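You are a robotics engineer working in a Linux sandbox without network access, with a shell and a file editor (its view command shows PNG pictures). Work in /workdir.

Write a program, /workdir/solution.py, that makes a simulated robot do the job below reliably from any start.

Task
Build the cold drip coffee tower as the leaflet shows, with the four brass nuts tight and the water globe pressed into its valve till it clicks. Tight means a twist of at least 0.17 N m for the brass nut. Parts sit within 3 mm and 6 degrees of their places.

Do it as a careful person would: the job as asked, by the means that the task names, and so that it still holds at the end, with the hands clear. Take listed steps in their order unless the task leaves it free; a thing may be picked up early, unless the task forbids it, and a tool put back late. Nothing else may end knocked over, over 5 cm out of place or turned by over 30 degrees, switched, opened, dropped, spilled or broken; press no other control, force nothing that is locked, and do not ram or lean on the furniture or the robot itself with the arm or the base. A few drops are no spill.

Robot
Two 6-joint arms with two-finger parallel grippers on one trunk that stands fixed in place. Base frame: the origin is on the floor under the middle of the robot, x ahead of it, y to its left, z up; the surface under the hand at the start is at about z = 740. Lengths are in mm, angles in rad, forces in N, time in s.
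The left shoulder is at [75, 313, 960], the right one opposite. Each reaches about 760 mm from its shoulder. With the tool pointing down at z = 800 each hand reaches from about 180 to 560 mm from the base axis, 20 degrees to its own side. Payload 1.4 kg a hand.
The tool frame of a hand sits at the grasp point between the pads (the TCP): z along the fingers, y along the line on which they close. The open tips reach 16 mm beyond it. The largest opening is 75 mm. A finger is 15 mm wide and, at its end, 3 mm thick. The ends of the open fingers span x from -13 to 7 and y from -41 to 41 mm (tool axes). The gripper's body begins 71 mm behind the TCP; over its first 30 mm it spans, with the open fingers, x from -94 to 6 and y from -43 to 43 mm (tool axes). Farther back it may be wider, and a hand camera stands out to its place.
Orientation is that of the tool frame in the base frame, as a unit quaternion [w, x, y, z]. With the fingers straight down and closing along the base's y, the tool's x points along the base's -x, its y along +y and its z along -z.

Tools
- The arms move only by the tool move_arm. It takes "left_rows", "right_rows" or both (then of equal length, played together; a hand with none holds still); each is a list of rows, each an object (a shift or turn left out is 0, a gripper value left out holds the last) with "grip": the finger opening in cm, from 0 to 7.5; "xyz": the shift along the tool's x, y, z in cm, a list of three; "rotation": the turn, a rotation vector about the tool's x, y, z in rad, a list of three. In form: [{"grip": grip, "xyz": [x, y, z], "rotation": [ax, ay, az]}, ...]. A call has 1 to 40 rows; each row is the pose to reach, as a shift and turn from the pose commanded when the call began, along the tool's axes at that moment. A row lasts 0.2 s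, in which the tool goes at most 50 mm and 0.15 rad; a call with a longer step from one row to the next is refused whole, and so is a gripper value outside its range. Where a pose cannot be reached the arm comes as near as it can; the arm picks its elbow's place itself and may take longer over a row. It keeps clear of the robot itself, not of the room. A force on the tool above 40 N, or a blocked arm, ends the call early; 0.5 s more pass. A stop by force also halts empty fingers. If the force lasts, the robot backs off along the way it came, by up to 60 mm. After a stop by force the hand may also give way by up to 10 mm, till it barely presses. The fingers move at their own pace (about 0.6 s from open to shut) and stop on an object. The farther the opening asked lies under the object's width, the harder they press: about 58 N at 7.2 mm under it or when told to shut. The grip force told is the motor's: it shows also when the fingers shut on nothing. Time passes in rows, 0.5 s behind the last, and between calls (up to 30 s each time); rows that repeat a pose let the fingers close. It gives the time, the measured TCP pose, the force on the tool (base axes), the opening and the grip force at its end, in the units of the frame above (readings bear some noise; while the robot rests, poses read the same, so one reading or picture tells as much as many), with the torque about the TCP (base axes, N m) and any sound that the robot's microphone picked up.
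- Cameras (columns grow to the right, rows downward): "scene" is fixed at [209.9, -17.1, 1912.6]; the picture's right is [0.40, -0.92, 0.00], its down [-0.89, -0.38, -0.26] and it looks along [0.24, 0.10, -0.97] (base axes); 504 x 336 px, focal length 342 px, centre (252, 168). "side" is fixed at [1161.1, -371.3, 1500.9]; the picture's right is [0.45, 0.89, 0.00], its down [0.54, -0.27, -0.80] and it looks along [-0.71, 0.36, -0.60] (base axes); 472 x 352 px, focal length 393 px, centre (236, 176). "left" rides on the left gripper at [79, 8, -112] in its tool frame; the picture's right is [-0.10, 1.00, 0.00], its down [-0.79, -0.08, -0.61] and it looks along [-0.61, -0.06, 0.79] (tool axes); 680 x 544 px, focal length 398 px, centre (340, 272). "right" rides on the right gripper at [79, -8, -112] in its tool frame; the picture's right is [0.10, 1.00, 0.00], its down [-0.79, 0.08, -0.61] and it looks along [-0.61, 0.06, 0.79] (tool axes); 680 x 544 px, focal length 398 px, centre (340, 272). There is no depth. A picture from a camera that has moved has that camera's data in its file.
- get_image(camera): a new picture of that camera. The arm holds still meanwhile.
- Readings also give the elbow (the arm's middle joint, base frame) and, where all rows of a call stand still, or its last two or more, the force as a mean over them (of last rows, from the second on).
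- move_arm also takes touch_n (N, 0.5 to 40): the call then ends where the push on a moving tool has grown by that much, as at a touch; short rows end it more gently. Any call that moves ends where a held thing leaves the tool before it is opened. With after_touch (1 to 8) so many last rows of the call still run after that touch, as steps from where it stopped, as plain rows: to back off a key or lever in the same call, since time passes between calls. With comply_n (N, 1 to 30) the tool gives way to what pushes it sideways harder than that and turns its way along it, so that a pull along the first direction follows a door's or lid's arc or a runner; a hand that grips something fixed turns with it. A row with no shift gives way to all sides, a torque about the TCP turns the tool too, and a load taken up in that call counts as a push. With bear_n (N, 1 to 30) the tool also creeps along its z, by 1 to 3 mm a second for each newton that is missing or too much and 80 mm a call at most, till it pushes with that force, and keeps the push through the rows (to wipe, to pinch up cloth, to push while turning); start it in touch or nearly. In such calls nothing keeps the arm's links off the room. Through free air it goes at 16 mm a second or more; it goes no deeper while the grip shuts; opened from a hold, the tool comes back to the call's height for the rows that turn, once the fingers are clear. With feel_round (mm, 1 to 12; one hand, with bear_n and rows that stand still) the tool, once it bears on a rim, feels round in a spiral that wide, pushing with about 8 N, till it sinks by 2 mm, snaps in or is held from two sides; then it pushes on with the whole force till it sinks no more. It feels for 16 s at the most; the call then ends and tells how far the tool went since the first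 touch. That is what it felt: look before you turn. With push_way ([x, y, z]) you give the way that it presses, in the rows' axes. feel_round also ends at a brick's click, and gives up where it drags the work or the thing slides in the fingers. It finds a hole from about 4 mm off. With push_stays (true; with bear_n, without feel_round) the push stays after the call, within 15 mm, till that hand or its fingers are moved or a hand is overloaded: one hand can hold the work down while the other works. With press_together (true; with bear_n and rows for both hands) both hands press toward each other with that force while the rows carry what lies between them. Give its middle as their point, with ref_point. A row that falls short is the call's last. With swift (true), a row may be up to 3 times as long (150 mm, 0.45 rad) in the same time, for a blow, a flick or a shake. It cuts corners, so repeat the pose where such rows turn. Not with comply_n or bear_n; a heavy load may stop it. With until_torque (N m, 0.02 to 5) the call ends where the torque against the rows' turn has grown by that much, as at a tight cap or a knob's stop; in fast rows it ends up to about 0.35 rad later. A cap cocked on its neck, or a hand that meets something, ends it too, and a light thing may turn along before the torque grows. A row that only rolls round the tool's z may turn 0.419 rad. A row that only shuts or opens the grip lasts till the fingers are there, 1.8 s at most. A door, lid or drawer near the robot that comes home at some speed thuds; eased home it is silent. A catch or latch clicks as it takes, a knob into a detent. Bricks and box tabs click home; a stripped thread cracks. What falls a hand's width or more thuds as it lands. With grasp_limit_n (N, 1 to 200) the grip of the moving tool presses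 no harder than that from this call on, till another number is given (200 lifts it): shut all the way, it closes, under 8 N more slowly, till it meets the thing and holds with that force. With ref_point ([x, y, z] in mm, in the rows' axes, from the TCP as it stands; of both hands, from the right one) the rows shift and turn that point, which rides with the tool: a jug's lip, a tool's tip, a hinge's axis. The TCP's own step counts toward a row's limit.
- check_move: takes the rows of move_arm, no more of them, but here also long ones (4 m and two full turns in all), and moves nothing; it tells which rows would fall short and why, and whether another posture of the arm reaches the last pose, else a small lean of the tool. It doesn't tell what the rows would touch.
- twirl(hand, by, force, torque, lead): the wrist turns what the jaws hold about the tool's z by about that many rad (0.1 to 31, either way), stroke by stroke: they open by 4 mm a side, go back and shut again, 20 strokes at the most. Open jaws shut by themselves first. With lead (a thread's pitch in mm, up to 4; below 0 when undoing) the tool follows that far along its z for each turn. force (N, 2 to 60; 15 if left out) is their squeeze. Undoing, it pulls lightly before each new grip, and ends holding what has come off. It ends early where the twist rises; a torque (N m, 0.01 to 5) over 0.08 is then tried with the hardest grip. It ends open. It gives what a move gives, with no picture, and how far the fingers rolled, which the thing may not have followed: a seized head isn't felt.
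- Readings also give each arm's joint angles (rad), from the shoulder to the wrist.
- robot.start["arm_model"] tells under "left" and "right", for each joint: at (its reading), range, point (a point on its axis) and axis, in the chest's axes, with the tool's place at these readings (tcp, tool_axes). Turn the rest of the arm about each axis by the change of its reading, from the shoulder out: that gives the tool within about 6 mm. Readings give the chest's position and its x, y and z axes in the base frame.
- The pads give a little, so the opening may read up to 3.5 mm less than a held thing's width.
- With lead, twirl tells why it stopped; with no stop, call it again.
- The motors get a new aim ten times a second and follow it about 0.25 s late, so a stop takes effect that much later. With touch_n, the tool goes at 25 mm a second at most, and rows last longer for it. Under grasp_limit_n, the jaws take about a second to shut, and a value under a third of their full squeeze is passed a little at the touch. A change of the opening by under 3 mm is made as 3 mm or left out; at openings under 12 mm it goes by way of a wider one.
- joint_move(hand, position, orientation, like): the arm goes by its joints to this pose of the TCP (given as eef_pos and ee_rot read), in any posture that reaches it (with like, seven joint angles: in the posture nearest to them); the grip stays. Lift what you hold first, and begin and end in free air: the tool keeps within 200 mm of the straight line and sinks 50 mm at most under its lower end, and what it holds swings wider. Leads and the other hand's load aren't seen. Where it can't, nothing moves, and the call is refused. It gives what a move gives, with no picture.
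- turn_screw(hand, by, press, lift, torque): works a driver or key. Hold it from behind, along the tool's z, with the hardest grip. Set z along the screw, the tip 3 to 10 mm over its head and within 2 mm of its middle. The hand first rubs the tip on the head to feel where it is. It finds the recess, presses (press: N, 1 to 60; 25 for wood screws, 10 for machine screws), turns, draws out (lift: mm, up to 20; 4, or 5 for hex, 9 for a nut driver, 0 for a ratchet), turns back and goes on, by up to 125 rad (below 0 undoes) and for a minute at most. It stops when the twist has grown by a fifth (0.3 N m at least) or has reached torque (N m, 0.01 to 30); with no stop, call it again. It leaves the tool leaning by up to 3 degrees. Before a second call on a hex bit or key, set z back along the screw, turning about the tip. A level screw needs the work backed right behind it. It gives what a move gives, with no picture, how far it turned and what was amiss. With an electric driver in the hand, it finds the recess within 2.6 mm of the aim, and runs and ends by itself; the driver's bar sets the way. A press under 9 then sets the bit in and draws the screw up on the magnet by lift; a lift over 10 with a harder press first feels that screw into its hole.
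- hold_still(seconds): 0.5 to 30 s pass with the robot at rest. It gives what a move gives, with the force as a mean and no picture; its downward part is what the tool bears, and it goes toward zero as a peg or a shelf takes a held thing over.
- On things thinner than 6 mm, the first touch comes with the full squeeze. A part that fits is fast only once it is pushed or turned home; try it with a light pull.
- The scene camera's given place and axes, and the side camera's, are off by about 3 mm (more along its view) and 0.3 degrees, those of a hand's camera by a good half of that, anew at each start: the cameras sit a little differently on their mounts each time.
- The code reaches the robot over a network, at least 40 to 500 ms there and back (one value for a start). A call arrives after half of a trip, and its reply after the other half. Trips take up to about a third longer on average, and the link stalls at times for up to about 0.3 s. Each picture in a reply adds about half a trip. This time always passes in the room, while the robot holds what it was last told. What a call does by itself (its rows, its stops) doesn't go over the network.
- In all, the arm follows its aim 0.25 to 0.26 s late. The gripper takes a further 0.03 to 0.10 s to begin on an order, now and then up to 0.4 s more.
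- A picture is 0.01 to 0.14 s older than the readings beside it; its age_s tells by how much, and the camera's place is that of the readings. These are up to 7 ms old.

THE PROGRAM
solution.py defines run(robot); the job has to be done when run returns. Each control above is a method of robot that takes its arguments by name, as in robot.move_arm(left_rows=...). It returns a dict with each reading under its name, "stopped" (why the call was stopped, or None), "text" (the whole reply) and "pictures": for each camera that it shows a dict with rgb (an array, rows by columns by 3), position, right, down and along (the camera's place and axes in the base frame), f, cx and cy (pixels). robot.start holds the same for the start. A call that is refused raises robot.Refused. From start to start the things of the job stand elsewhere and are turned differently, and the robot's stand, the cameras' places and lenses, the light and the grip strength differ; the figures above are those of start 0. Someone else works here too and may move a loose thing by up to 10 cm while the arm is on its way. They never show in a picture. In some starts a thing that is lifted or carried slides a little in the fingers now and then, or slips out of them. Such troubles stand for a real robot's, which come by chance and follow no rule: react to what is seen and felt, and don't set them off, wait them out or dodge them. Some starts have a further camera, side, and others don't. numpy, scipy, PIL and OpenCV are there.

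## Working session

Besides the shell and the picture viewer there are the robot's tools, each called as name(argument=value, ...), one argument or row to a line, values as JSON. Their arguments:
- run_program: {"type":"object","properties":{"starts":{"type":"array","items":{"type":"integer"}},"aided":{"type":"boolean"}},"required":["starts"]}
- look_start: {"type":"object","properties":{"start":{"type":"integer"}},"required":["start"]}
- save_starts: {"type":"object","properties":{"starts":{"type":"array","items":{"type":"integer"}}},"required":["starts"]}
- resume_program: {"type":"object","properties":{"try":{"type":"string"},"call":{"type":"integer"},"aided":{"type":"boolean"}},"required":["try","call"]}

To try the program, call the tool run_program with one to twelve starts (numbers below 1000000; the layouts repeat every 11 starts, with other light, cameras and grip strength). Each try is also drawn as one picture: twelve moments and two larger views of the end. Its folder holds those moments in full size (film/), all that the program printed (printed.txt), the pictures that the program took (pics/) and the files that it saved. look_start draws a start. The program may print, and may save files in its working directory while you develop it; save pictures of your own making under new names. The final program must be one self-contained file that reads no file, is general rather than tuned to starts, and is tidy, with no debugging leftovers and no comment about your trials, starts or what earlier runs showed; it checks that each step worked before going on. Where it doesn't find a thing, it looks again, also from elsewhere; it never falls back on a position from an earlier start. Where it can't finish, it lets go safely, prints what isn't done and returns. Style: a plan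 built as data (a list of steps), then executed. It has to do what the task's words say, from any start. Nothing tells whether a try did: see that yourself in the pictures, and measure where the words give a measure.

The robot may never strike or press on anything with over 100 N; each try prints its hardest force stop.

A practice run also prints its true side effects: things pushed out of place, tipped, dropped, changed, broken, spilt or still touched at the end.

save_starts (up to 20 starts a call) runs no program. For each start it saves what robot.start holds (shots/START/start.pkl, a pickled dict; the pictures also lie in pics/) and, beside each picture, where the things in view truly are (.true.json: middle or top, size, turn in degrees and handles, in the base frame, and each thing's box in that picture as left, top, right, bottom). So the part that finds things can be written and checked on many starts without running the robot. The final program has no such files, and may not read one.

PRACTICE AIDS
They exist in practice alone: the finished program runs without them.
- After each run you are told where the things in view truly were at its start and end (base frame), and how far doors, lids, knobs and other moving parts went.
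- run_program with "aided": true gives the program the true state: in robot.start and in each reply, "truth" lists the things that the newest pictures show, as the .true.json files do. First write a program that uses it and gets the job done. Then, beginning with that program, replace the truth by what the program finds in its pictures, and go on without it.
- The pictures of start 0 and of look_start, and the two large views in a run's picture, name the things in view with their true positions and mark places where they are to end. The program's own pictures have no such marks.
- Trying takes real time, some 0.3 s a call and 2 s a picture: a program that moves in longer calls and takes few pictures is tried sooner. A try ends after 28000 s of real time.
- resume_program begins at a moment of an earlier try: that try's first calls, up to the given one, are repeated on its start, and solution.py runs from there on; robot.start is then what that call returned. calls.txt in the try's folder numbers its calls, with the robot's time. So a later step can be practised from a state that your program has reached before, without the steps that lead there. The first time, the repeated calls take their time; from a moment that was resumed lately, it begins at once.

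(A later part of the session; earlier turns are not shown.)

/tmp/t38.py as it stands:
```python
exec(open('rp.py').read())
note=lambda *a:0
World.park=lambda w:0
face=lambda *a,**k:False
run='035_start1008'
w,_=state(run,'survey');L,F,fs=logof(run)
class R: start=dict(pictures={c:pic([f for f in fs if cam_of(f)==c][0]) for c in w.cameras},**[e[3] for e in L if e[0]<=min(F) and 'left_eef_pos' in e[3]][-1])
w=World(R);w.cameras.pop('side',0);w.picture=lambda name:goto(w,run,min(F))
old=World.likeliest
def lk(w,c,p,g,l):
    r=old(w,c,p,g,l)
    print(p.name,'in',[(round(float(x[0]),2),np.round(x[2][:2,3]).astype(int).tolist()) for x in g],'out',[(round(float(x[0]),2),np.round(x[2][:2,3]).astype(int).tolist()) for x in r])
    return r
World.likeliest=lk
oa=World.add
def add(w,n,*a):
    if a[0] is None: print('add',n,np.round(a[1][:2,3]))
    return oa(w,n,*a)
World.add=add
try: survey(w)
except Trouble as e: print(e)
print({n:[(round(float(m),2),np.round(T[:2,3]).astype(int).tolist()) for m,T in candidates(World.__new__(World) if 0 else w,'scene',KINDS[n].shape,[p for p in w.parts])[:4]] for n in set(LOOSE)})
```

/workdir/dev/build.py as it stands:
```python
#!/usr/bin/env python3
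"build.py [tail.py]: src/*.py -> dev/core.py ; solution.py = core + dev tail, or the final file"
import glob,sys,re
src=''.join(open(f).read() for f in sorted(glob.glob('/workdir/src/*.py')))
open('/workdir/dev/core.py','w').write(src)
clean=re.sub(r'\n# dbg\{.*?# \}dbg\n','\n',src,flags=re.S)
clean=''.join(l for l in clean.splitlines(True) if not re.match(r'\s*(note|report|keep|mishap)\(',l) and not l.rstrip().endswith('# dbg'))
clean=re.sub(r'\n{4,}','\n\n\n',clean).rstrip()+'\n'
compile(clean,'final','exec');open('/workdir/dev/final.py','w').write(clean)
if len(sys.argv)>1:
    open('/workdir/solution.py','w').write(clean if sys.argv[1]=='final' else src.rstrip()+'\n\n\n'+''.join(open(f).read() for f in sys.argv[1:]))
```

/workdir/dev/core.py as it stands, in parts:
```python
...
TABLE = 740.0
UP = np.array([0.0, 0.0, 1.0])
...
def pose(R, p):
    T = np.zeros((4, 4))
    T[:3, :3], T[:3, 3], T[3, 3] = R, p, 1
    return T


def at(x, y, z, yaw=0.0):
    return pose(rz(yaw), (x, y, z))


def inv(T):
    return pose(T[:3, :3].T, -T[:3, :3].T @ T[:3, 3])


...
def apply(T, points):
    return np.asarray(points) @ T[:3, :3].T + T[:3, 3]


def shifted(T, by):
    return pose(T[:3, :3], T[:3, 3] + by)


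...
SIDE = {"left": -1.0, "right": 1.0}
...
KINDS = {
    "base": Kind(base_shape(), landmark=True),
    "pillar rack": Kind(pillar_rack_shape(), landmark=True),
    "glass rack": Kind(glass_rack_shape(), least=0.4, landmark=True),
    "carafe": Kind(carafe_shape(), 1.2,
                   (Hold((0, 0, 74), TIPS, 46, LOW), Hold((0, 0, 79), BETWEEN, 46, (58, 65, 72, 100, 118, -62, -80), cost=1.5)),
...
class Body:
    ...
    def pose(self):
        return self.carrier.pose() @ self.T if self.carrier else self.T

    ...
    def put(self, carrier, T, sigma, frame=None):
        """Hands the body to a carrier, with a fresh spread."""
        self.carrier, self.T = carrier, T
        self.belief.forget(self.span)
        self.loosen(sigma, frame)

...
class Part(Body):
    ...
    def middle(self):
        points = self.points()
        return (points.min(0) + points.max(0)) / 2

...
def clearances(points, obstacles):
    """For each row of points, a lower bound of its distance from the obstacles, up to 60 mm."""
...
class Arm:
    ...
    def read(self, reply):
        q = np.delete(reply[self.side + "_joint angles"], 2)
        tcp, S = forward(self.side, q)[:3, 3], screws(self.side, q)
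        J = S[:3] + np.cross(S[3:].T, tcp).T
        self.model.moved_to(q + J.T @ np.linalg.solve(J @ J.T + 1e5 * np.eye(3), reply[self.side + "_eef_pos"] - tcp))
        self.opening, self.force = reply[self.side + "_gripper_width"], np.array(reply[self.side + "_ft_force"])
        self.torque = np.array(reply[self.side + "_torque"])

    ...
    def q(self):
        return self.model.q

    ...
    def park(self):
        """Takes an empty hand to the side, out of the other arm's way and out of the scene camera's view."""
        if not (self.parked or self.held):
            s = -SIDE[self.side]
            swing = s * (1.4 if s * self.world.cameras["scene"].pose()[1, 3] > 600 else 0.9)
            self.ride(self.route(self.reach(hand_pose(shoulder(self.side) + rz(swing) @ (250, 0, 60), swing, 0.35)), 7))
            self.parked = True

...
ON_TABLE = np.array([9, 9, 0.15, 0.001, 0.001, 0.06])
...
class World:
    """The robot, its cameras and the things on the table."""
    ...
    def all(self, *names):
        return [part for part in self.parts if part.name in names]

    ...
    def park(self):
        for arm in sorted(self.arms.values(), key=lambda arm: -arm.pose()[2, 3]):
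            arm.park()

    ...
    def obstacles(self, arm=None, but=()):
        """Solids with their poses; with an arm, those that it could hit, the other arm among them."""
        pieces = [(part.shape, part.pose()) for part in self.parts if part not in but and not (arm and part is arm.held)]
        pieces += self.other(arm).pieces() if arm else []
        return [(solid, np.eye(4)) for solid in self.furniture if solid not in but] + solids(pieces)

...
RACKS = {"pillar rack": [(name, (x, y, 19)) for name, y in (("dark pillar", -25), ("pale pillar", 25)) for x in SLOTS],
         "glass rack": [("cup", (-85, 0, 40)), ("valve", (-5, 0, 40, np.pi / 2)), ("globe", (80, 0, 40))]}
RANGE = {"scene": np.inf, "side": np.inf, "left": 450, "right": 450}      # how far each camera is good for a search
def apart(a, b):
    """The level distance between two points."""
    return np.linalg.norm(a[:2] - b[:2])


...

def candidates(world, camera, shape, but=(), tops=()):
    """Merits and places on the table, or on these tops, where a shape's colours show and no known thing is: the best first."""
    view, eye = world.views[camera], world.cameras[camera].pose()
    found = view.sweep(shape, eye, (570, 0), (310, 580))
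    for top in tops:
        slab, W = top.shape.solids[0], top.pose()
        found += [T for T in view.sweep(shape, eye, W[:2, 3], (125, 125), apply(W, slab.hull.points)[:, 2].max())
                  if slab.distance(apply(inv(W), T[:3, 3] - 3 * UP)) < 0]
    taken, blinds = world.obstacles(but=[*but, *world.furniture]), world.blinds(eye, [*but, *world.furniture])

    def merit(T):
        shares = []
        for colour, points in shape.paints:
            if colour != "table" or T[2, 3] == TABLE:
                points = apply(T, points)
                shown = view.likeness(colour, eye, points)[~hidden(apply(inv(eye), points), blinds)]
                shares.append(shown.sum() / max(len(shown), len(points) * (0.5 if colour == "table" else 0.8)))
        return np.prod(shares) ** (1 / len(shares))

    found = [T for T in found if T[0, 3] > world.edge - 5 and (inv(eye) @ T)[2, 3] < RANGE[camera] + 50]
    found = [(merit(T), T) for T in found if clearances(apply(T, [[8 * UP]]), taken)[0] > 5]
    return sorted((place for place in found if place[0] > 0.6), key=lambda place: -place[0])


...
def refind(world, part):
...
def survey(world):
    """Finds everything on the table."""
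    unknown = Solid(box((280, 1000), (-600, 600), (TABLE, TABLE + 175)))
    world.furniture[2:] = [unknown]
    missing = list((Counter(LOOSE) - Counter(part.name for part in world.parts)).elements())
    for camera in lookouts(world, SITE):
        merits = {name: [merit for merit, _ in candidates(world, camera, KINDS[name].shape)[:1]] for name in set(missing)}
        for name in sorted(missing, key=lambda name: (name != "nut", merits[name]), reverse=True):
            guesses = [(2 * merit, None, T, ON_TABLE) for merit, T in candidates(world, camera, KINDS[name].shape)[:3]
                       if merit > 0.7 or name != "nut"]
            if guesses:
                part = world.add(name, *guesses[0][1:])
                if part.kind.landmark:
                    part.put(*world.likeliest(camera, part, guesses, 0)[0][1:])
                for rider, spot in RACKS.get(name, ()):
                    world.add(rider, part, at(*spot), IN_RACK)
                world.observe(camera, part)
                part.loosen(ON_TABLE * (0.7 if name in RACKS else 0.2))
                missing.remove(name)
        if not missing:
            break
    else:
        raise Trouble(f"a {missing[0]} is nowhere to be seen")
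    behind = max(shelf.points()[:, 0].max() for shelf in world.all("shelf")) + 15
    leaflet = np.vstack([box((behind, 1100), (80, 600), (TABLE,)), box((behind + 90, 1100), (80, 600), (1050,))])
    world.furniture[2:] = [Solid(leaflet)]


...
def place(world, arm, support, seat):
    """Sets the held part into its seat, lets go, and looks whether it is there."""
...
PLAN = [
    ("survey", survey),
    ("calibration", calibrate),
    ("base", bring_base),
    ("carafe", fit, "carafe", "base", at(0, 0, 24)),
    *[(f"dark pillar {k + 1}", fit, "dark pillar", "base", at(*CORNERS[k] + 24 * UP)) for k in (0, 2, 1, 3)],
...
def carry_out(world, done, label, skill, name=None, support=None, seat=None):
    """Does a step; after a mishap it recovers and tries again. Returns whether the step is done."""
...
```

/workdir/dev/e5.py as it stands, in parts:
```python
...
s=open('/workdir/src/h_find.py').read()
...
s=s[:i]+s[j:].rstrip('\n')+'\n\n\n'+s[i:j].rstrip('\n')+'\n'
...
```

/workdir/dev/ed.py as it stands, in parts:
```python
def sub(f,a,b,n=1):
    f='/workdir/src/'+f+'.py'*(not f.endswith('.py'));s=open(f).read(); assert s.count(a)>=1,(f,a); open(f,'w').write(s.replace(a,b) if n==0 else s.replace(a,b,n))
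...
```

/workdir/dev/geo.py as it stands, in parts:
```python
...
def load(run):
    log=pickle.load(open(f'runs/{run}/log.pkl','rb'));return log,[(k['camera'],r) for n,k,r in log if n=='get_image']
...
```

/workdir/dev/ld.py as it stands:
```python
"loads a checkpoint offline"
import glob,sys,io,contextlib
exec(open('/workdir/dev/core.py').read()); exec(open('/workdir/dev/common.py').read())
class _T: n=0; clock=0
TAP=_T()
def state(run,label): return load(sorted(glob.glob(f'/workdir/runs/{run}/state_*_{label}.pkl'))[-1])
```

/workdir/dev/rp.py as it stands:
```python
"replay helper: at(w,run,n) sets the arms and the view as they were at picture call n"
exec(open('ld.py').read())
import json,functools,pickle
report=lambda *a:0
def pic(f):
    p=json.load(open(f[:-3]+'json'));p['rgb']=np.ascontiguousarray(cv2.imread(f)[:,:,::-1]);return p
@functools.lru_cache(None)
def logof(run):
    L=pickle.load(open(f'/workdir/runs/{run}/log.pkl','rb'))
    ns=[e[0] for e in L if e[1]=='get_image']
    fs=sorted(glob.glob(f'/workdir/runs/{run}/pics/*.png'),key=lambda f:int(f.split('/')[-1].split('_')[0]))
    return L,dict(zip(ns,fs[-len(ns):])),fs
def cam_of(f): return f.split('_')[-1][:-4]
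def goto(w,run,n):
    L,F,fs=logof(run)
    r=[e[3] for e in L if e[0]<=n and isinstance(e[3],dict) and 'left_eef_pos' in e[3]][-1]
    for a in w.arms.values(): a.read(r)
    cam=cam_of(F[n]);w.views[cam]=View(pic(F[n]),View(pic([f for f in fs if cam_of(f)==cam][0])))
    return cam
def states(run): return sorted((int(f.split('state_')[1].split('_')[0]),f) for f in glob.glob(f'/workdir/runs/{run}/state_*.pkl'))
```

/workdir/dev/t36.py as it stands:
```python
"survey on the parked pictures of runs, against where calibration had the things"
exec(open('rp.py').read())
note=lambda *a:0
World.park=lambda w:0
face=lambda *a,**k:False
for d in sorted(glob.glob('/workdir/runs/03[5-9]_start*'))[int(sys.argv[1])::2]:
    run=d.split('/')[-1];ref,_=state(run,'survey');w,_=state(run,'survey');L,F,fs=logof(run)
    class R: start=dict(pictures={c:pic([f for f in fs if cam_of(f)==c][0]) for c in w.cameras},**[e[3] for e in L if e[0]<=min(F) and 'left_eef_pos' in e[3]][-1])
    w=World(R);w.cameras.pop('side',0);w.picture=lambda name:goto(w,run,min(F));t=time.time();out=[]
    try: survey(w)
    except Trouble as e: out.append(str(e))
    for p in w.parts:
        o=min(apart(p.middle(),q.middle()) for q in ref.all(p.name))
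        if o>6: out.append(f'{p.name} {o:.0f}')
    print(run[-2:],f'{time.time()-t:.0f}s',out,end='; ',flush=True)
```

```bash
cd /workdir/dev; export OMP_NUM_THREADS=1; cat /tmp/dry_a.txt | tail -8; sed -n 1,200p ../src/a_geom.py | sed -n 1,160p; cat ed.py; cat x9.py; cat x13.py | head -40
```

```text
start 48
lower shelf: the shelf is not where it should be
      ['fit', 'place'] 
lid: the lid is not where it should be
      ['fit', 'place'] 
  end 78s sim 1466 mishaps 2 gaps [25.964 27.54  29.389]
start 51
"""Builds the cold drip coffee tower.

Every part is known by its shape and is tracked by its edges in the pictures. One Kalman filter
holds the places of the parts together with the errors of the arms and cameras, so each look
also calibrates the hand that took it. PLAN, at the end of the file, lists the leaflet's steps.
Lengths are in mm and angles in rad; a pose is a 4 x 4 matrix.
"""
import contextlib
import functools
import itertools
from collections import Counter
from dataclasses import dataclass

import cv2
import numpy as np
from scipy.spatial import ConvexHull
from scipy.spatial.distance import cdist
from scipy.spatial.transform import Rotation

TABLE = 740.0
UP = np.array([0.0, 0.0, 1.0])


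class Trouble(Exception):
    """A step did not come out as it should."""


# ---------------------------------------------------------------------------------- geometry

def rx(a):
    c, s = np.cos(a), np.sin(a)
    return np.array([[1, 0, 0], [0, c, -s], [0, s, c]])


def ry(a):
    c, s = np.cos(a), np.sin(a)
    return np.array([[c, 0, s], [0, 1, 0], [-s, 0, c]])


def rz(a):
    c, s = np.cos(a), np.sin(a)
    return np.array([[c, -s, 0], [s, c, 0], [0, 0, 1]])


def pose(R, p):
    T = np.zeros((4, 4))
    T[:3, :3], T[:3, 3], T[3, 3] = R, p, 1
    return T


def at(x, y, z, yaw=0.0):
    return pose(rz(yaw), (x, y, z))


def inv(T):
    return pose(T[:3, :3].T, -T[:3, :3].T @ T[:3, 3])


def exp(x):
    """The pose of a shift and a rotation vector."""
    return pose(cv2.Rodrigues(np.array(x[3:], float))[0], x[:3])


def log(T):
    return np.r_[T[:3, 3], Rotation.from_matrix(T[:3, :3]).as_rotvec()]


def adjoint(T):
    """Carries a small shift and turn from the frame T into the frame that T is given in."""
    R, p = T[:3, :3], T[:3, 3]
    return np.block([[R, np.cross(p, R.T).T], [np.zeros((3, 3)), R]])


def apply(T, points):
    return np.asarray(points) @ T[:3, :3].T + T[:3, 3]


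def shifted(T, by):
    return pose(T[:3, :3], T[:3, 3] + by)


def unit(v):
    return v / np.maximum(np.linalg.norm(v, axis=-1, keepdims=True), 1e-9)


def wrap(a, period=2 * np.pi):
    return (a + period / 2) % period - period / 2


def yaw_of(T):
    return np.arctan2(T[1, 0] - T[0, 1], T[0, 0] + T[1, 1])


def lean_of(T):
    return np.arccos(np.clip(T[2, 2], -1, 1))


def hand_pose(point, heading, tilt):
    """A hand with level jaws whose fingers lean from straight down towards the heading."""
    return pose(rz(heading) @ ry(np.pi - tilt), point)


# -------------------------------------------------------------------------------- kinematics

SIDE = {"left": -1.0, "right": 1.0}
JOINT_LOW = np.array([-2.583, -1.536, 0.035, -1.536, 0.035, -2.059])
JOINT_HIGH = np.array([3.019, 2.059, 3.054, 1.536, 3.107, 2.059])
UPPER_ARM, FOREARM, WRIST, HAND = 264.0, np.array([-60.0, 0, 245]), 74.0, np.array([44.0, 0, 166.3])


def shoulder(side):
    return np.array([60.0, -300 * SIDE[side], 960.0])


def frames(side, q):
    """The frames of the six links, each at its joint, and of the tool."""
    s, out = SIDE[side], []
    R, p = np.eye(3), shoulder(side)
    for step, turn in (((0, 0, 0), rz(s * q[0])), ((20, 0, 0), ry(q[1])), ((0, 0, UPPER_ARM), ry(q[2])),
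                       (FOREARM, ry(q[3])), ((0, 0, WRIST), rx(s * (q[4] - np.pi / 2))),
                       ((0, 0, 0), rz(s * q[5])), (HAND, np.eye(3))):
        p, R = p + R @ step, R @ turn
        out.append(pose(R, p))
    return out


def forward(side, q):
    return frames(side, q)[-1]


def axes(side, F):
    """The directions of the joints' axes, given the links' frames."""
    s = SIDE[side]
    return np.array([s * F[0][:3, 2], F[1][:3, 1], F[2][:3, 1], F[3][:3, 1], s * F[4][:3, 0], s * F[5][:3, 2]])


def screws(side, q):
    """How the tool moves with each joint, as columns of shift (at the origin) and turn."""
    F = frames(side, q)
    return np.c_[np.cross([T[:3, 3] for T in F[:6]], axes(side, F)), axes(side, F)].T


def inverse(side, T):
    """The joints for a tool pose, and the room (rad) that they leave to their limits and to full stretch."""
    s, fore = SIDE[side], np.linalg.norm(FOREARM)
    wrist = T[:3, 3] - T[:3, :3] @ HAND - shoulder(side)
    swing = np.arctan2(wrist[1], wrist[0])
    M = rz(-swing) @ T[:3, :3]
    pitch = wrap(np.arctan2(M[0, 2], M[2, 2]) - 2.1) + 2.1
    out, up = np.hypot(wrist[0], wrist[1]) - 20 - WRIST * np.sin(pitch), wrist[2] - WRIST * np.cos(pitch)
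    cosine = (out ** 2 + up ** 2 - UPPER_ARM ** 2 - fore ** 2) / (2 * UPPER_ARM * fore)
    bend = np.arccos(np.clip(cosine, -1, 1))
    q2 = np.arctan2(out, up) - np.arctan2(fore * np.sin(bend), UPPER_ARM + fore * np.cos(bend))
    q3 = bend + np.arctan2(-FOREARM[0], FOREARM[2])
    q = np.array([s * swing, q2, q3, pitch - q2 - q3, np.pi / 2 - s * np.arcsin(np.clip(M[1, 2], -1, 1)),
                  s * np.arctan2(M[1, 0], M[1, 1])])
    return q, min(np.min(q - JOINT_LOW), np.min(JOINT_HIGH - q), 1.2 * (0.99 - cosine))


def sub(f,a,b,n=1):
    f='/workdir/src/'+f+'.py'*(not f.endswith('.py'));s=open(f).read(); assert s.count(a)>=1,(f,a); open(f,'w').write(s.replace(a,b) if n==0 else s.replace(a,b,n))
def cut(f,a,b,new):
    "replaces from a up to (not including) b; b=None: to the end"
    f='/workdir/src/'+f+'.py'*(not f.endswith('.py'));s=open(f).read();i=s.index(a);j=s.index(b,i+1) if b else len(s);open(f,'w').write(s[:i]+new+s[j:])
_run = run
@guarded
def run(robot): _run(robot)
_follow = Arm.follow
DROP = {}
def follow(self, qs, push=(0, 0, 0), **options):
    part = self.held
    if not part or not DROP.get(part.name) or sys._getframe(1).f_code.co_name != 'ride' or len(qs) < 14:
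        return _follow(self, qs, push, **options)
    DROP[part.name] -= 1
    k = int(RNG.integers(2, 10)); wide = min(75, self.hold.width + 14)
    _follow(self, qs[:k + 2], grip=[0] * k + [wide] * 3)
    note('DROP', part.name, part.middle())
    self.send([self.command] * 5, grip=0)
    raise Trouble('drop failed')
Arm.follow = follow
@guarded
def run(robot):
    global RNG
    world, done = World(robot), {}
    RNG = np.random.default_rng(int(abs(robot.start['left_eef_pos'][0] * 1000 + robot.start['right_eef_pos'][0] * 10)))
    DROP.update({name: int(RNG.random() < p) for name, p in dict(filter=.7, valve=.7, cup=.7, globe=.6, lid=.5, carafe=.4).items()})
    for step in PLAN:
        if step[0] in ('nut 2', 'nut 3', 'nut 4') or len(step) > 3 and step[3] not in done: continue
        globals()['ATTEMPTS'] = 5
        if not carry_out(world, done, *step):
            note('FAILED', step[0]); let_go(world)
            if step[0] not in ('carafe', 'cup', 'filter', 'lid', 'nut 1'): break
            if step[0] != 'nut 1':
                for part in world.all(step[2]): world.parts.remove(part)
    note('END', [s[0] for s in PLAN if s[0] not in done and s[0] not in ('nut 2', 'nut 3', 'nut 4')])
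```

```bash
cd /workdir/dev; export OMP_NUM_THREADS=1; grep -n "def clearances" -A22 ../src/b_shape.py; python3 - <<'E'
from ed import *
sub('h_find','''    found = [T for T in found if T[0, 3] > world.edge - 5 and (inv(eye) @ T)[2, 3] < RANGE[camera] + 50]
    found = [(merit(T), T) for T in found if clearances(apply(T, [[8 * UP]]), taken)[0] > 5]
    return sorted((place for place in found if place[0] > 0.6), key=lambda place: -place[0])
''','''    def vacant(T):
        gaps = clearances(apply(T, np.vstack([8 * UP, shape.paints[0][1] * (1, 1, 0) + 6 * UP]))[:, None], taken)
        return gaps[0] > 5 and np.mean(gaps > 0) > 0.8

    found = [(merit(T), T) for T in found if T[0, 3] > world.edge - 5 and (inv(eye) @ T)[2, 3] < RANGE[camera] + 50 and vacant(T)]
    return sorted((place for place in found if place[0] > 0.6), key=lambda place: -place[0])
''')
sub('h_find','candidates(world, camera, KINDS[name].shape)[:3]\n','candidates(world, camera, KINDS[name].shape)[:5]\n')
E
cd ..; python3 dev/build.py dev/common.py dev/x9.py; cd dev; python3 /tmp/t38.py; cat /tmp/dry_a.txt | tail -5
```

```text
add lid [ 472. -398.]
add filter [ 542. -265.]
add carafe [638. -82.]
add shelf [568. 370.]
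shelf in [(1.5, [568, 370]), (1.4, [580, 210]), (1.36, [575, 288]), (1.32, [572, 452]), (1.28, [628, 285])] out [(2.41, [567, 374]), (2.28, [577, 214]), (1.8, [574, 268]), (1.59, [632, 272]), (1.32, [572, 452])]
add shelf [580. 210.]
shelf in [(1.39, [580, 210]), (1.3, [662, 290]), (1.26, [685, 205]), (1.21, [682, 175])] out [(2.27, [577, 214]), (1.59, [636, 293]), (1.58, [682, 205]), (1.49, [665, 191])]
add base [512.  22.]
base in [(1.44, [512, 22]), (1.26, [495, -25]), (1.25, [488, 15]), (1.25, [542, -20]), (1.23, [522, -42])] out [(2.25, [510, 28]), (1.81, [507, 21]), (1.67, [508, 16]), (1.65, [515, 17]), (1.23, [522, -42])]
add glass rack [ 612. -262.]
glass rack in [(1.34, [612, -262])] out [(1.66, [618, -280])]
add pillar rack [370. 258.]
pillar rack in [(1.21, [370, 258])] out [(1.97, [374, 266])]
add nut [348.  32.]
add nut [350. -20.]
add nut [360. 100.]
a nut is nowhere to be seen
{'nut': [(0.88, [348, 32]), (0.83, [350, -20]), (0.66, [360, 100]), (0.64, [445, -112])], 'base': [(0.72, [512, 22]), (0.63, [495, -25]), (0.62, [488, 15]), (0.62, [542, -20])], 'pillar rack': [], 'filter': [(0.75, [538, -255]), (0.66, [685, -465])], 'lid': [(0.76, [468, -385]), (0.62, [642, 248]), (0.62, [495, 340]), (0.61, [630, 412])], 'glass rack': [(0.69, [645, -210]), (0.67, [612, -262])], 'shelf': [(0.75, [568, 370]), (0.7, [580, 208]), (0.68, [575, 288]), (0.66, [572, 452])], 'carafe': [(0.75, [630, -70]), (0.64, [365, 368]), (0.63, [435, -90]), (0.62, [392, 375])]}
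      ['fit', 'place'] 
lid: the lid is not where it should be
      ['fit', 'place'] 
  end 78s sim 1466 mishaps 2 gaps [25.964 27.54  29.389]
start 51
```

```bash
cd /workdir; python3 - <<'E'
import glob,pickle,numpy as np
for d in sorted(glob.glob('shots/*'),key=lambda d:int(d.split('/')[-1])):
    try: s=pickle.load(open(d+'/start.pkl','rb'))
    except Exception as e: print(d,e); continue
    p=s['pictures']['scene']
    if p['along'][2]>-0.85: print(d,np.round(p['position']),np.round(p['along'],2),round(p['f']),list(s['pictures']))
print(len(glob.glob('shots/*')))
E
cat /tmp/dry_a.txt | tail -5; grep -n "clearances" src/b_shape.py src/e_world.py src/f_arm.py | head -3
```

```text
shots/1008 [  41. 1122. 1587.] [ 0.4  -0.74 -0.53] 462 ['scene', 'right', 'left', 'side']
shots/1030 [1186.   18. 1601.] [-0.68  0.09 -0.73] 416 ['scene', 'right', 'left', 'side']
111
      ['fit', 'place'] 
lid: the lid is not where it should be
      ['fit', 'place'] 
  end 78s sim 1466 mishaps 2 gaps [25.964 27.54  29.389]
start 51
src/f_arm.py:5:def clearances(points, obstacles):
src/f_arm.py:73:        return clearances(np.array(rows), obstacles)
```

```bash
cd /workdir/dev; export OMP_NUM_THREADS=1; cat /tmp/dry_a.txt | tail -5; ps aux | grep dry2 | head -3; cat ../src/z_plan.py; python3 - <<'E'
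from ed import *
sub('h_find','key=lambda name: (name != "nut", merits[name])','key=lambda name: (KINDS[name].landmark, name != "nut", merits[name])')
sub('h_find','                if part.kind.landmark:\n                    part.put(*world.likeliest','                if name != "nut":\n                    part.put(*world.likeliest')
E
cd ..; python3 dev/build.py dev/common.py dev/x9.py; cd dev; python3 /tmp/t38.py
```

```text
      ['fit', 'place'] 
  end 78s sim 1466 mishaps 2 gaps [25.964 27.54  29.389]
start 51
pale pillar 3: the pale pillar is not where it should be
      ['fit', 'fetch', 'pick', 'pick'] 
agent     4567  0.0  0.0   7696  3212 ?        S    12:38   0:00 timeout 560 python3 dry2.py 5 0.05 48 51
agent     4738  0.0  0.0   4320  2632 ?        S    12:40   0:00 grep dry2


# ---------------------------------------------------------------------------------- the plan
# A step is a label and a skill; for a part, also its kind, the label of what it sits on, and its seat there.

PLAN = [
    ("survey", survey),
    ("calibration", calibrate),
    ("base", bring_base),
    ("carafe", fit, "carafe", "base", at(0, 0, 24)),
    *[(f"dark pillar {k + 1}", fit, "dark pillar", "base", at(*CORNERS[k] + 24 * UP)) for k in (0, 2, 1, 3)],
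    ("lower shelf", fit, "shelf", "base", at(0, 0, 144)),
    ("cup", fit, "cup", "lower shelf", at(0, 0, 12)),
    ("filter", fit, "filter", "cup", at(0, 0, 4)),
    *[(f"pale pillar {k}", fit, "pale pillar", f"dark pillar {k}", at(0, 0, 132)) for k in (1, 3, 2, 4)],
    ("upper shelf", fit, "shelf", "base", at(0, 0, 266)),
    *[(f"nut {k}", screw, "nut", f"pale pillar {k}", at(0, 0, 122)) for k in (1, 2, 3, 4)],
    ("valve", fit, "valve", "upper shelf", at(0, 0, 12, np.pi / 2)),
    ("globe", fit, "globe", "valve", at(0, 0, 26.5)),
    ("lid", fit, "lid", "globe", at(0, 0, 76.5)),
    ("last check", last_check),
]
ATTEMPTS = 10


def recover(world, done):
    """Takes stock after a mishap, and brings the base back if it has been moved while its near holes are free."""
    take_stock(world)
    base = done.get("base")
    if base and "dark pillar 2" not in done and apart(base.middle(), base.home[1][:3, 3]) > 20:
        bring_base(world)


def carry_out(world, done, label, skill, name=None, support=None, seat=None):
    """Does a step; after a mishap it recovers and tries again. Returns whether the step is done."""
    for attempt in range(ATTEMPTS):
        try:
            if "survey" in done and attempt:
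                recover(world, done)
            elif "survey" in done:
                glance(world)
            done[label] = skill(world, name, done[support], seat) if name else skill(world)
            keep(label, world, done)
            return True
        except Exception as trouble:
            print(f"{label}: {trouble}")
            world.mishaps += 1
            mishap(world)
    return False


def let_go(world):
    """Puts down what is held and takes the hands away."""
    for arm in world.arms.values():
            if arm.held:
                put_back(world, arm)
            arm.park()


def run(robot):
    world, done = World(robot), {}
    if all(carry_out(world, done, *step) for step in PLAN):
        print("The tower is built.")
    else:
        let_go(world)
        print("Not done:", ", ".join(label for label, *_ in PLAN if label not in done))
add shelf [575. 365.]
shelf in [(1.44, [575, 365]), (1.38, [588, 200]), (1.32, [570, 442]), (1.3, [580, 280]), (1.26, [470, 378])] out [(2.35, [571, 369]), (2.25, [582, 207]), (1.68, [573, 252]), (1.64, [564, 409]), (1.58, [495, 376])]
add shelf [588. 202.]
shelf in [(1.39, [588, 202]), (1.31, [670, 282]), (1.26, [690, 198]), (1.22, [690, 168])] out [(2.26, [582, 208]), (1.59, [648, 270]), (1.57, [688, 198]), (1.49, [688, 170])]
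add base [518.  18.]
base in [(1.44, [518, 18]), (1.26, [500, -32]), (1.25, [492, 8]), (1.24, [548, -28]), (1.23, [528, -50])] out [(2.25, [514, 23]), (1.86, [519, -3]), (1.81, [509, 12]), (1.74, [512, -1]), (1.7, [525, 0])]
add glass rack [ 650. -218.]
glass rack in [(1.39, [650, -218]), (1.38, [620, -230]), (1.35, [618, -270])] out [(2.05, [652, -221]), (2.01, [644, -224]), (1.67, [622, -285])]
add pillar rack [372. 252.]
pillar rack in [(1.23, [372, 252])] out [(1.99, [377, 261])]
add lid [ 470. -392.]
lid in [(1.52, [470, -392])] out [(2.36, [472, -393])]
add filter [ 540. -262.]
filter in [(1.5, [540, -262])] out [(2.27, [537, -260])]
add carafe [635. -78.]
carafe in [(1.71, [635, -78]), (1.36, [602, -175]), (1.25, [578, -240]), (1.24, [438, -95]), (1.23, [578, -260])] out [(2.02, [656, -109]), (1.78, [624, -180]), (1.74, [600, -245]), (1.41, [555, -272]), (1.24, [438, -95])]
add nut [350.  30.]
add nut [352. -22.]
add nut [362.  98.]
a nut is nowhere to be seen
{'lid': [(0.76, [470, -390]), (0.62, [645, 245]), (0.61, [632, 408]), (0.61, [498, 338])], 'base': [(0.73, [515, 20]), (0.63, [500, -32]), (0.62, [490, 10]), (0.62, [545, -22])], 'nut': [(0.88, [350, 30]), (0.82, [352, -22]), (0.66, [362, 98]), (0.64, [448, -118])], 'glass rack': [(0.69, [650, -215]), (0.68, [618, -228]), (0.67, [615, -268])], 'carafe': [(0.76, [635, -75]), (0.64, [372, 365]), (0.63, [395, 372]), (0.62, [438, -95])], 'filter': [(0.75, [540, -260]), (0.65, [688, -470])], 'pillar rack': [], 'shelf': [(0.74, [572, 368]), (0.7, [585, 205]), (0.66, [578, 285]), (0.66, [578, 450])]}
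```

```bash
cd /workdir/dev; export OMP_NUM_THREADS=1; sleep 20; cat /tmp/dry_a.txt | tail -3; (python3 t36.py 0 > /tmp/a0.txt 2>&1 &); python3 t36.py 1; sleep 8; echo; cat /tmp/a0.txt
```

```text
pale pillar 2: the pale pillar is not where it should be
      ['fit', 'place'] 
  end 82s sim 1524 mishaps 2 gaps [25.782 27.836 29.579]
60 4s ['nut 7']; 62 4s []; 64 4s []; 66 4s []; 68 4s []; 70 4s []; 72 4s []; 74 4s []; 76 4s ['nut 6']; 78 4s []; 80 4s []; 82 3s ['nut 88']; 
08 4s ['a nut is nowhere to be seen', 'base 8', 'lid 8', 'filter 7', 'carafe 12', 'nut 67']; 61 4s ['pillar rack 7', 'dark pillar 9', 'dark pillar 12', 'pale pillar 9', 'pale pillar 12']; 63 3s []; 65 4s []; 67 4s []; 69 4s []; 71 4s []; 73 4s []; 75 4s []; 77 4s []; 79 4s []; 81 4s ['nut 65']; 
```

```bash
cd /workdir/dev; export OMP_NUM_THREADS=1; cat > t37.py <<'E'
"survey on the parked pictures of runs: worst errors of the new and of that run's survey against calibration"
exec(open('rp.py').read())
note=lambda *a:0
World.park=lambda w:0
face=lambda *a,**k:False
for d in sorted(glob.glob('/workdir/runs/03[5-9]_start*'))[int(sys.argv[1])::2]:
    run=d.split('/')[-1];ref,_=state(run,'calibration');old,_=state(run,'survey');w,_=state(run,'survey');L,F,fs=logof(run)
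    class R: start=dict(pictures={c:pic([f for f in fs if cam_of(f)==c][0]) for c in w.cameras},**[e[3] for e in L if e[0]<=min(F) and 'left_eef_pos' in e[3]][-1])
    w=World(R);w.cameras.pop('side',0);w.picture=lambda name:goto(w,run,min(F));out=[]
    try: survey(w)
    except Trouble as e: out.append(str(e))
    def errs(x): return sorted((round(min(apart(p.middle(),q.middle()) for q in ref.all(p.name))),p.name) for p in x.parts)
    a,b=errs(w),errs(old)
    print(run[-2:],out,'new',a[len(a)//2][0],a[-1],'old',b[len(b)//2][0],b[-1],flush=True)
E
(python3 t37.py 0 > /tmp/a0.txt 2>&1 &); python3 t37.py 1; sleep 8; cat /tmp/a0.txt
```

```text
60 [] new 2 (6, 'nut') old 2 (4, 'shelf')
62 [] new 2 (3, 'pale pillar') old 2 (4, 'pale pillar')
64 [] new 1 (3, 'globe') old 2 (3, 'shelf')
66 [] new 3 (81, 'carafe') old 1 (79, 'carafe')
68 [] new 2 (90, 'carafe') old 1 (92, 'carafe')
70 [] new 3 (6, 'globe') old 1 (3, 'shelf')
72 [] new 2 (3, 'nut') old 1 (3, 'nut')
74 [] new 3 (83, 'filter') old 1 (85, 'filter')
76 [] new 3 (11, 'dark pillar') old 2 (11, 'dark pillar')
78 [] new 2 (5, 'shelf') old 2 (4, 'nut')
80 [] new 2 (3, 'pale pillar') old 2 (3, 'lid')
82 [] new 2 (88, 'nut') old 1 (3, 'pale pillar')
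08 ['a nut is nowhere to be seen'] new 8 (204, 'carafe') old 2 (206, 'carafe')
61 [] new 3 (12, 'dark pillar') old 2 (3, 'shelf')
63 [] new 1 (4, 'filter') old 1 (3, 'nut')
65 [] new 2 (6, 'pillar rack') old 2 (5, 'pillar rack')
67 [] new 2 (5, 'nut') old 2 (4, 'nut')
69 [] new 2 (4, 'dark pillar') old 1 (4, 'dark pillar')
71 [] new 2 (6, 'nut') old 1 (4, 'nut')
73 [] new 2 (55, 'base') old 2 (55, 'base')
75 [] new 1 (4, 'globe') old 2 (2, 'shelf')
77 [] new 2 (3, 'pillar rack') old 2 (2, 'shelf')
79 [] new 2 (3, 'pillar rack') old 2 (4, 'dark pillar')
81 [] new 2 (65, 'nut') old 1 (55, 'filter')
```

```bash
cd /workdir/dev; export OMP_NUM_THREADS=1; python3 - <<'E'
from ed import *
sub('h_find','key=lambda name: (KINDS[name].landmark, name != "nut", merits[name])','key=lambda name: (name != "nut", name != "carafe", merits[name])')
sub('h_find','                if name != "nut":\n                    part.put(*world.likeliest','                if part.kind.landmark:\n                    part.put(*world.likeliest')
E
cd ..; python3 dev/build.py dev/common.py dev/x9.py; cd dev; (python3 t37.py 0 > /tmp/a0.txt 2>&1 &); python3 t37.py 1; sleep 8; cat /tmp/a0.txt
```

```text
60 [] new 2 (5, 'nut') old 2 (4, 'shelf')
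62 [] new 1 (3, 'pale pillar') old 2 (4, 'pale pillar')
64 [] new 2 (3, 'shelf') old 2 (3, 'shelf')
66 [] new 2 (80, 'carafe') old 1 (79, 'carafe')
68 [] new 2 (91, 'carafe') old 1 (92, 'carafe')
70 [] new 1 (3, 'nut') old 1 (3, 'shelf')
72 [] new 2 (4, 'nut') old 1 (3, 'nut')
74 [] new 3 (84, 'filter') old 1 (85, 'filter')
76 [] new 3 (10, 'dark pillar') old 2 (11, 'dark pillar')
78 [] new 1 (4, 'nut') old 2 (4, 'nut')
80 [] new 2 (4, 'lid') old 2 (3, 'lid')
82 [] new 3 (85, 'nut') old 1 (3, 'pale pillar')
08 ['a pillar rack is nowhere to be seen'] new 17 (193, 'carafe') old 2 (206, 'carafe')
61 [] new 2 (11, 'dark pillar') old 2 (3, 'shelf')
63 [] new 1 (3, 'nut') old 1 (3, 'nut')
65 [] new 2 (5, 'pillar rack') old 2 (5, 'pillar rack')
67 [] new 2 (5, 'nut') old 2 (4, 'nut')
69 [] new 2 (5, 'dark pillar') old 1 (4, 'dark pillar')
71 [] new 1 (3, 'nut') old 1 (4, 'nut')
73 [] new 2 (55, 'base') old 2 (55, 'base')
75 [] new 1 (2, 'shelf') old 2 (2, 'shelf')
77 [] new 2 (3, 'dark pillar') old 2 (2, 'shelf')
79 [] new 1 (4, 'pillar rack') old 2 (4, 'dark pillar')
81 [] new 1 (65, 'nut') old 1 (55, 'filter')
```

```bash
cd /workdir/dev; export OMP_NUM_THREADS=1; python3 /tmp/t38.py; grep -n "def paint" -A8 ../src/b_shape.py; git -C /workdir status 2>/dev/null | head -2; grep -n "def sweep" -A20 src_036/d_view.py | tail -6
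```

```text
add lid [ 472. -398.]
add filter [ 542. -265.]
add shelf [575. 365.]
shelf in [(1.46, [575, 365]), (1.39, [588, 200]), (1.32, [572, 440]), (1.31, [580, 280]), (1.28, [545, 450])] out [(2.36, [571, 368]), (2.26, [582, 206]), (1.56, [578, 229]), (1.53, [547, 413]), (1.32, [572, 440])]
add shelf [585. 198.]
shelf in [(1.38, [585, 198]), (1.3, [670, 280]), (1.25, [692, 198])] out [(1.84, [586, 212]), (1.61, [649, 283]), (1.56, [689, 197])]
add base [518.  15.]
base in [(1.45, [518, 15]), (1.26, [502, -35]), (1.25, [548, -28]), (1.25, [492, 5]), (1.23, [525, -12])] out [(2.25, [515, 19]), (1.97, [518, 12]), (1.8, [513, 13]), (1.71, [514, 7]), (1.69, [522, 8])]
add glass rack [ 652. -220.]
glass rack in [(1.38, [652, -220]), (1.38, [622, -232]), (1.34, [620, -272])] out [(2.05, [655, -224]), (2.0, [650, -225]), (1.65, [625, -289])]
add carafe [638. -80.]
add nut [352.  25.]
add nut [355. -28.]
a pillar rack is nowhere to be seen
{'lid': [(0.76, [472, -395]), (0.61, [635, 405]), (0.61, [650, 242]), (0.6, [500, 332])], 'shelf': [(0.74, [575, 365]), (0.7, [588, 202]), (0.66, [582, 280]), (0.66, [580, 448])], 'base': [(0.73, [518, 15]), (0.63, [502, -35]), (0.63, [548, -28]), (0.62, [492, 8])], 'pillar rack': [], 'nut': [(0.88, [352, 25]), (0.83, [355, -28]), (0.66, [365, 92]), (0.64, [450, -122])], 'carafe': [(0.75, [638, -80]), (0.63, [375, 362]), (0.62, [440, -98]), (0.62, [398, 370])], 'filter': [(0.75, [542, -265]), (0.65, [692, -478])], 'glass rack': [(0.69, [652, -220]), (0.68, [622, -232]), (0.67, [620, -272])]}
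105:    def paint(self, colour, *points):
106-        """Level points at which a colour shows from above while the shape rests on the table."""
107-        self.paints.append((colour, np.vstack(points)))
108-        return self
109-
110-    def repeats(self, period):
111-        """The turn after which the shape looks the same; it is 0 for a round one."""
112-        self.period = period
113-        return self
190-        best = best ** (1 / len(layers))
191-        peaks = np.argwhere((best == cv2.dilate(best, np.ones((11, 11)))) & (best > (0.6 if level == TABLE else 0.72)))
192-        return [(best[i, j], at(xs[i + rim], ys[j + rim], level, turns[i, j])) for i, j in peaks]
193-
194-
195-MIN_SAMPLES = 14
```

```bash
cd /workdir/dev; export OMP_NUM_THREADS=1; python3 - <<'E'
from ed import *
sub('h_find','def candidates(world, camera, shape, but=(), tops=()):','def candidates(world, camera, shape, but=(), tops=(), least=0.6):')
sub('h_find','if place[0] > 0.6), key','if place[0] > least), key')
sub('h_find','''            guesses = [(2 * merit, None, T, ON_TABLE) for merit, T in candidates(world, camera, KINDS[name].shape)[:5]
                       if merit > 0.7 or name != "nut"]
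''','''            found = candidates(world, camera, KINDS[name].shape, least=0.7 if name == "nut" else 0.52 if name in RACKS else 0.6)
            guesses = [(2 * merit, None, T, ON_TABLE) for merit, T in found[:5]]
''')
E
cd ..; python3 dev/build.py dev/common.py dev/x9.py; cd dev; (python3 t37.py 0 > /tmp/a0.txt 2>&1 &); python3 t37.py 1 | tr '\n' ';'; sleep 8; cat /tmp/a0.txt | tr '\n' ';'; cat > x14.py <<'E'
@guarded
def run(robot):
    world, done = World(robot), {}
    for step in PLAN[:2]:
        if not carry_out(world, done, *step): break
    note('PARTS', [(p.name, np.round(p.middle()).astype(int).tolist()) for p in world.parts if not p.carrier])
    print([(p.name, np.round(p.middle()[:2]).astype(int).tolist()) for p in world.parts if not p.carrier], world.mishaps)
E
cat common.py | head -70
```

```text
60 [] new 2 (5, 'nut') old 2 (4, 'shelf');62 [] new 1 (3, 'pale pillar') old 2 (4, 'pale pillar');64 [] new 2 (3, 'shelf') old 2 (3, 'shelf');66 [] new 2 (80, 'carafe') old 1 (79, 'carafe');68 [] new 2 (91, 'carafe') old 1 (92, 'carafe');70 [] new 1 (3, 'nut') old 1 (3, 'shelf');72 [] new 2 (4, 'nut') old 1 (3, 'nut');74 [] new 3 (84, 'filter') old 1 (85, 'filter');76 [] new 3 (10, 'dark pillar') old 2 (11, 'dark pillar');78 [] new 1 (4, 'nut') old 2 (4, 'nut');80 [] new 2 (4, 'lid') old 2 (3, 'lid');82 [] new 3 (85, 'nut') old 1 (3, 'pale pillar');08 ['a nut is nowhere to be seen'] new 13 (193, 'carafe') old 2 (206, 'carafe');61 [] new 2 (11, 'dark pillar') old 2 (3, 'shelf');63 [] new 1 (3, 'nut') old 1 (3, 'nut');65 [] new 2 (5, 'pillar rack') old 2 (5, 'pillar rack');67 [] new 2 (5, 'nut') old 2 (4, 'nut');69 [] new 2 (5, 'dark pillar') old 1 (4, 'dark pillar');71 [] new 1 (3, 'nut') old 1 (4, 'nut');73 [] new 2 (55, 'base') old 2 (55, 'base');75 [] new 1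 (2, 'shelf') old 2 (2, 'shelf');77 [] new 2 (3, 'dark pillar') old 2 (2, 'shelf');79 [] new 1 (4, 'pillar rack') old 2 (4, 'dark pillar');81 [] new 1 (65, 'nut') old 1 (55, 'filter');import sys, pickle, time, traceback
np.set_printoptions(precision=2, suppress=True, linewidth=200)
class Tap:
    "counts and logs the robot's calls"
    def __init__(s, robot):
        s.r, s.start, s.Refused, s.log, s.n, s.clock = robot, robot.start, robot.Refused, [], 0, 0
    def __getattr__(s, name):
        def f(**k):
            s.n += 1
            r = getattr(s.r, name)(**k)
            s.clock = r.get('clock', s.clock)
            s.log.append((s.n, name, k, {a: b for a, b in r.items() if a != 'pictures'}))
            return r
        return f
    def save(s):
        pickle.dump(s.log, open('log.pkl', 'wb'))
def true_things(robot):
    tr = {}
    for t in robot.start['truth']:
        if all(np.linalg.norm(np.subtract(t['centre'], u['centre'])) > 5 for u in tr.get(t['name'], [])):
            tr.setdefault(t['name'], []).append(t)
    return tr
def aim(side, target, dist, heading, tilt, uv=(340, 130)):
    T = hand_pose((0, 0, 0), heading, tilt); C = T @ mount(side)
    d = unit(C[:3, :3] @ [(uv[0] - 340) / 398.5, (uv[1] - 272) / 398.5, 1])
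    return shifted(T, np.array(target) - d * dist - C[:3, 3])
SHOTS, CORN = [], {}
def note(*a): print(f'[{TAP.n} t{TAP.clock:.0f}]', *[round(float(x), 2) if isinstance(x, (float, np.floating)) else x for x in a])
def report(view, camera, body, fit, screens):
    ok = fit is not None and fit.score >= body.kind.least and fit.surprise <= 40
    exp0 = inv(camera.pose()) @ body.pose()
    d = camera.pose()[:3, :3] @ (fit.X[:3, 3] - exp0[:3, 3]) if fit else None
    print(f'      {camera.name} {body.name}', 'ok' if ok else 'NO', f'{fit.score:.2f} s{fit.surprise:.0f} n{len(fit.points)} d{d.round(1)}' if fit else '')
    X = fit.X if fit else exp0; e = view.visible(body.shape, X, screens)
    SHOTS.append(dict(n=TAP.n, cam=camera.name, name=body.name, ok=ok, X=X, exp=exp0, C=camera.pose(), score=fit.score if fit else 0, px=view.trace(e, X)[0].astype(np.float32), screens=[(CORN.setdefault(id(s), s.hull.points[s.hull.vertices].astype(np.float32)), T) for s, T in screens], cast=view.cast))
def guarded(f):
    def run(robot):
        global TAP
        out = sys.stdout; sys.stdout = open('out.txt', 'w', buffering=1); TAP = tap = Tap(robot); t = time.time()
        try: f(tap)
        except Exception as e: traceback.print_exc(file=sys.stdout); print(repr(e), file=out)
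        tap.save(); pickle.dump(SHOTS, open('shots.pkl', 'wb')); print('calls', tap.n, 'clock', tap.clock, 'real', round(time.time() - t), file=out); sys.stdout = out
    return run
class Keep(pickle.Pickler):
    def persistent_id(s, o):
        if isinstance(o, type) and globals().get(o.__name__) is o and o.__module__ == Tap.__module__: return ('cls', o.__name__)
        if isinstance(o, Tap): return ('robot',)
        if isinstance(o, View): return ('view', cv2.imencode('.png', o.rgb if o.rgb.shape[1] < 600 else o.rgb * 0)[1].tobytes(), o.f, *map(float, o.centre + .5), o.place.tolist(), float(o.cast))
        for n, k in KINDS.items():
            if o is k: return ('kind', n)
            if o is k.shape: return ('shape', n)
class Load(pickle.Unpickler):
    def persistent_load(s, p):
        if p[0] == 'view': return View(dict(zip(('right', 'down', 'along', 'position'), np.array(p[5])[:3].T), rgb=cv2.imdecode(np.frombuffer(p[1], np.uint8), 1), f=p[2], cx=p[3], cy=p[4]), type('E', (), dict(cast=p[6])))
        return {'cls': lambda: globals()[p[1]], 'robot': lambda: TAP, 'kind': lambda: KINDS[p[1]], 'shape': lambda: KINDS[p[1]].shape}[p[0]]()
def keep(label, *state):
    Keep(open(f'state_{TAP.n}_{label.replace(" ", "_")}.pkl', 'wb')).dump((TAP.n, state))
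def load(path):
    TAP.n, state = Load(open(path, 'rb')).load(); return state
def mishap(world):
    traceback.print_exc(limit=-4, file=sys.stdout); keep('mishap', world, {})
    for c in world.cameras:
        r = TAP.get_image(camera=c)
    note('MISHAP')
```

```bash
cd /workdir/dev; export OMP_NUM_THREADS=1; cat > x14.py <<'E'
_look = lookouts
@guarded
def run(robot):
    world, done = World(robot), {}
    for step in PLAN[:2]:
        if not carry_out(world, done, *step): return
    note('PARTS', [(p.name, np.round(p.middle()).astype(int).tolist()) for p in world.parts if not p.carrier])
    globals()['lookouts'] = lambda *a: (c for c in _look(*a) if c in SIDE)
    rng = np.random.default_rng(int(abs(robot.start['left_eef_pos'][0] * 1000)))
    for part in (world.all('nut')[int(rng.integers(4))], world.all('filter')[0]):
        true = part.middle()
        for k in range(100):
            a = rng.uniform(0, 7); T = shifted(part.pose(), np.r_[np.cos(a), np.sin(a), 0] * 130)
            if T[0, 3] > world.edge + 30 and clearances(apply(T, [[8 * UP]]), world.obstacles(but=world.furniture))[0] > 35: break
        part.put(None, T, ON_TABLE); part.doubted = True; n = TAP.n
        try: refind(world, part); note('REFOUND', part.name, apart(true, part.middle()), TAP.n - n)
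        except Trouble as e: note('LOST', e, TAP.n - n); part.put(None, at(*true[:2], TABLE), ON_TABLE)
    world.park()
E
cd ..; python3 dev/build.py dev/common.py dev/x14.py
```

```text
(no output)
```

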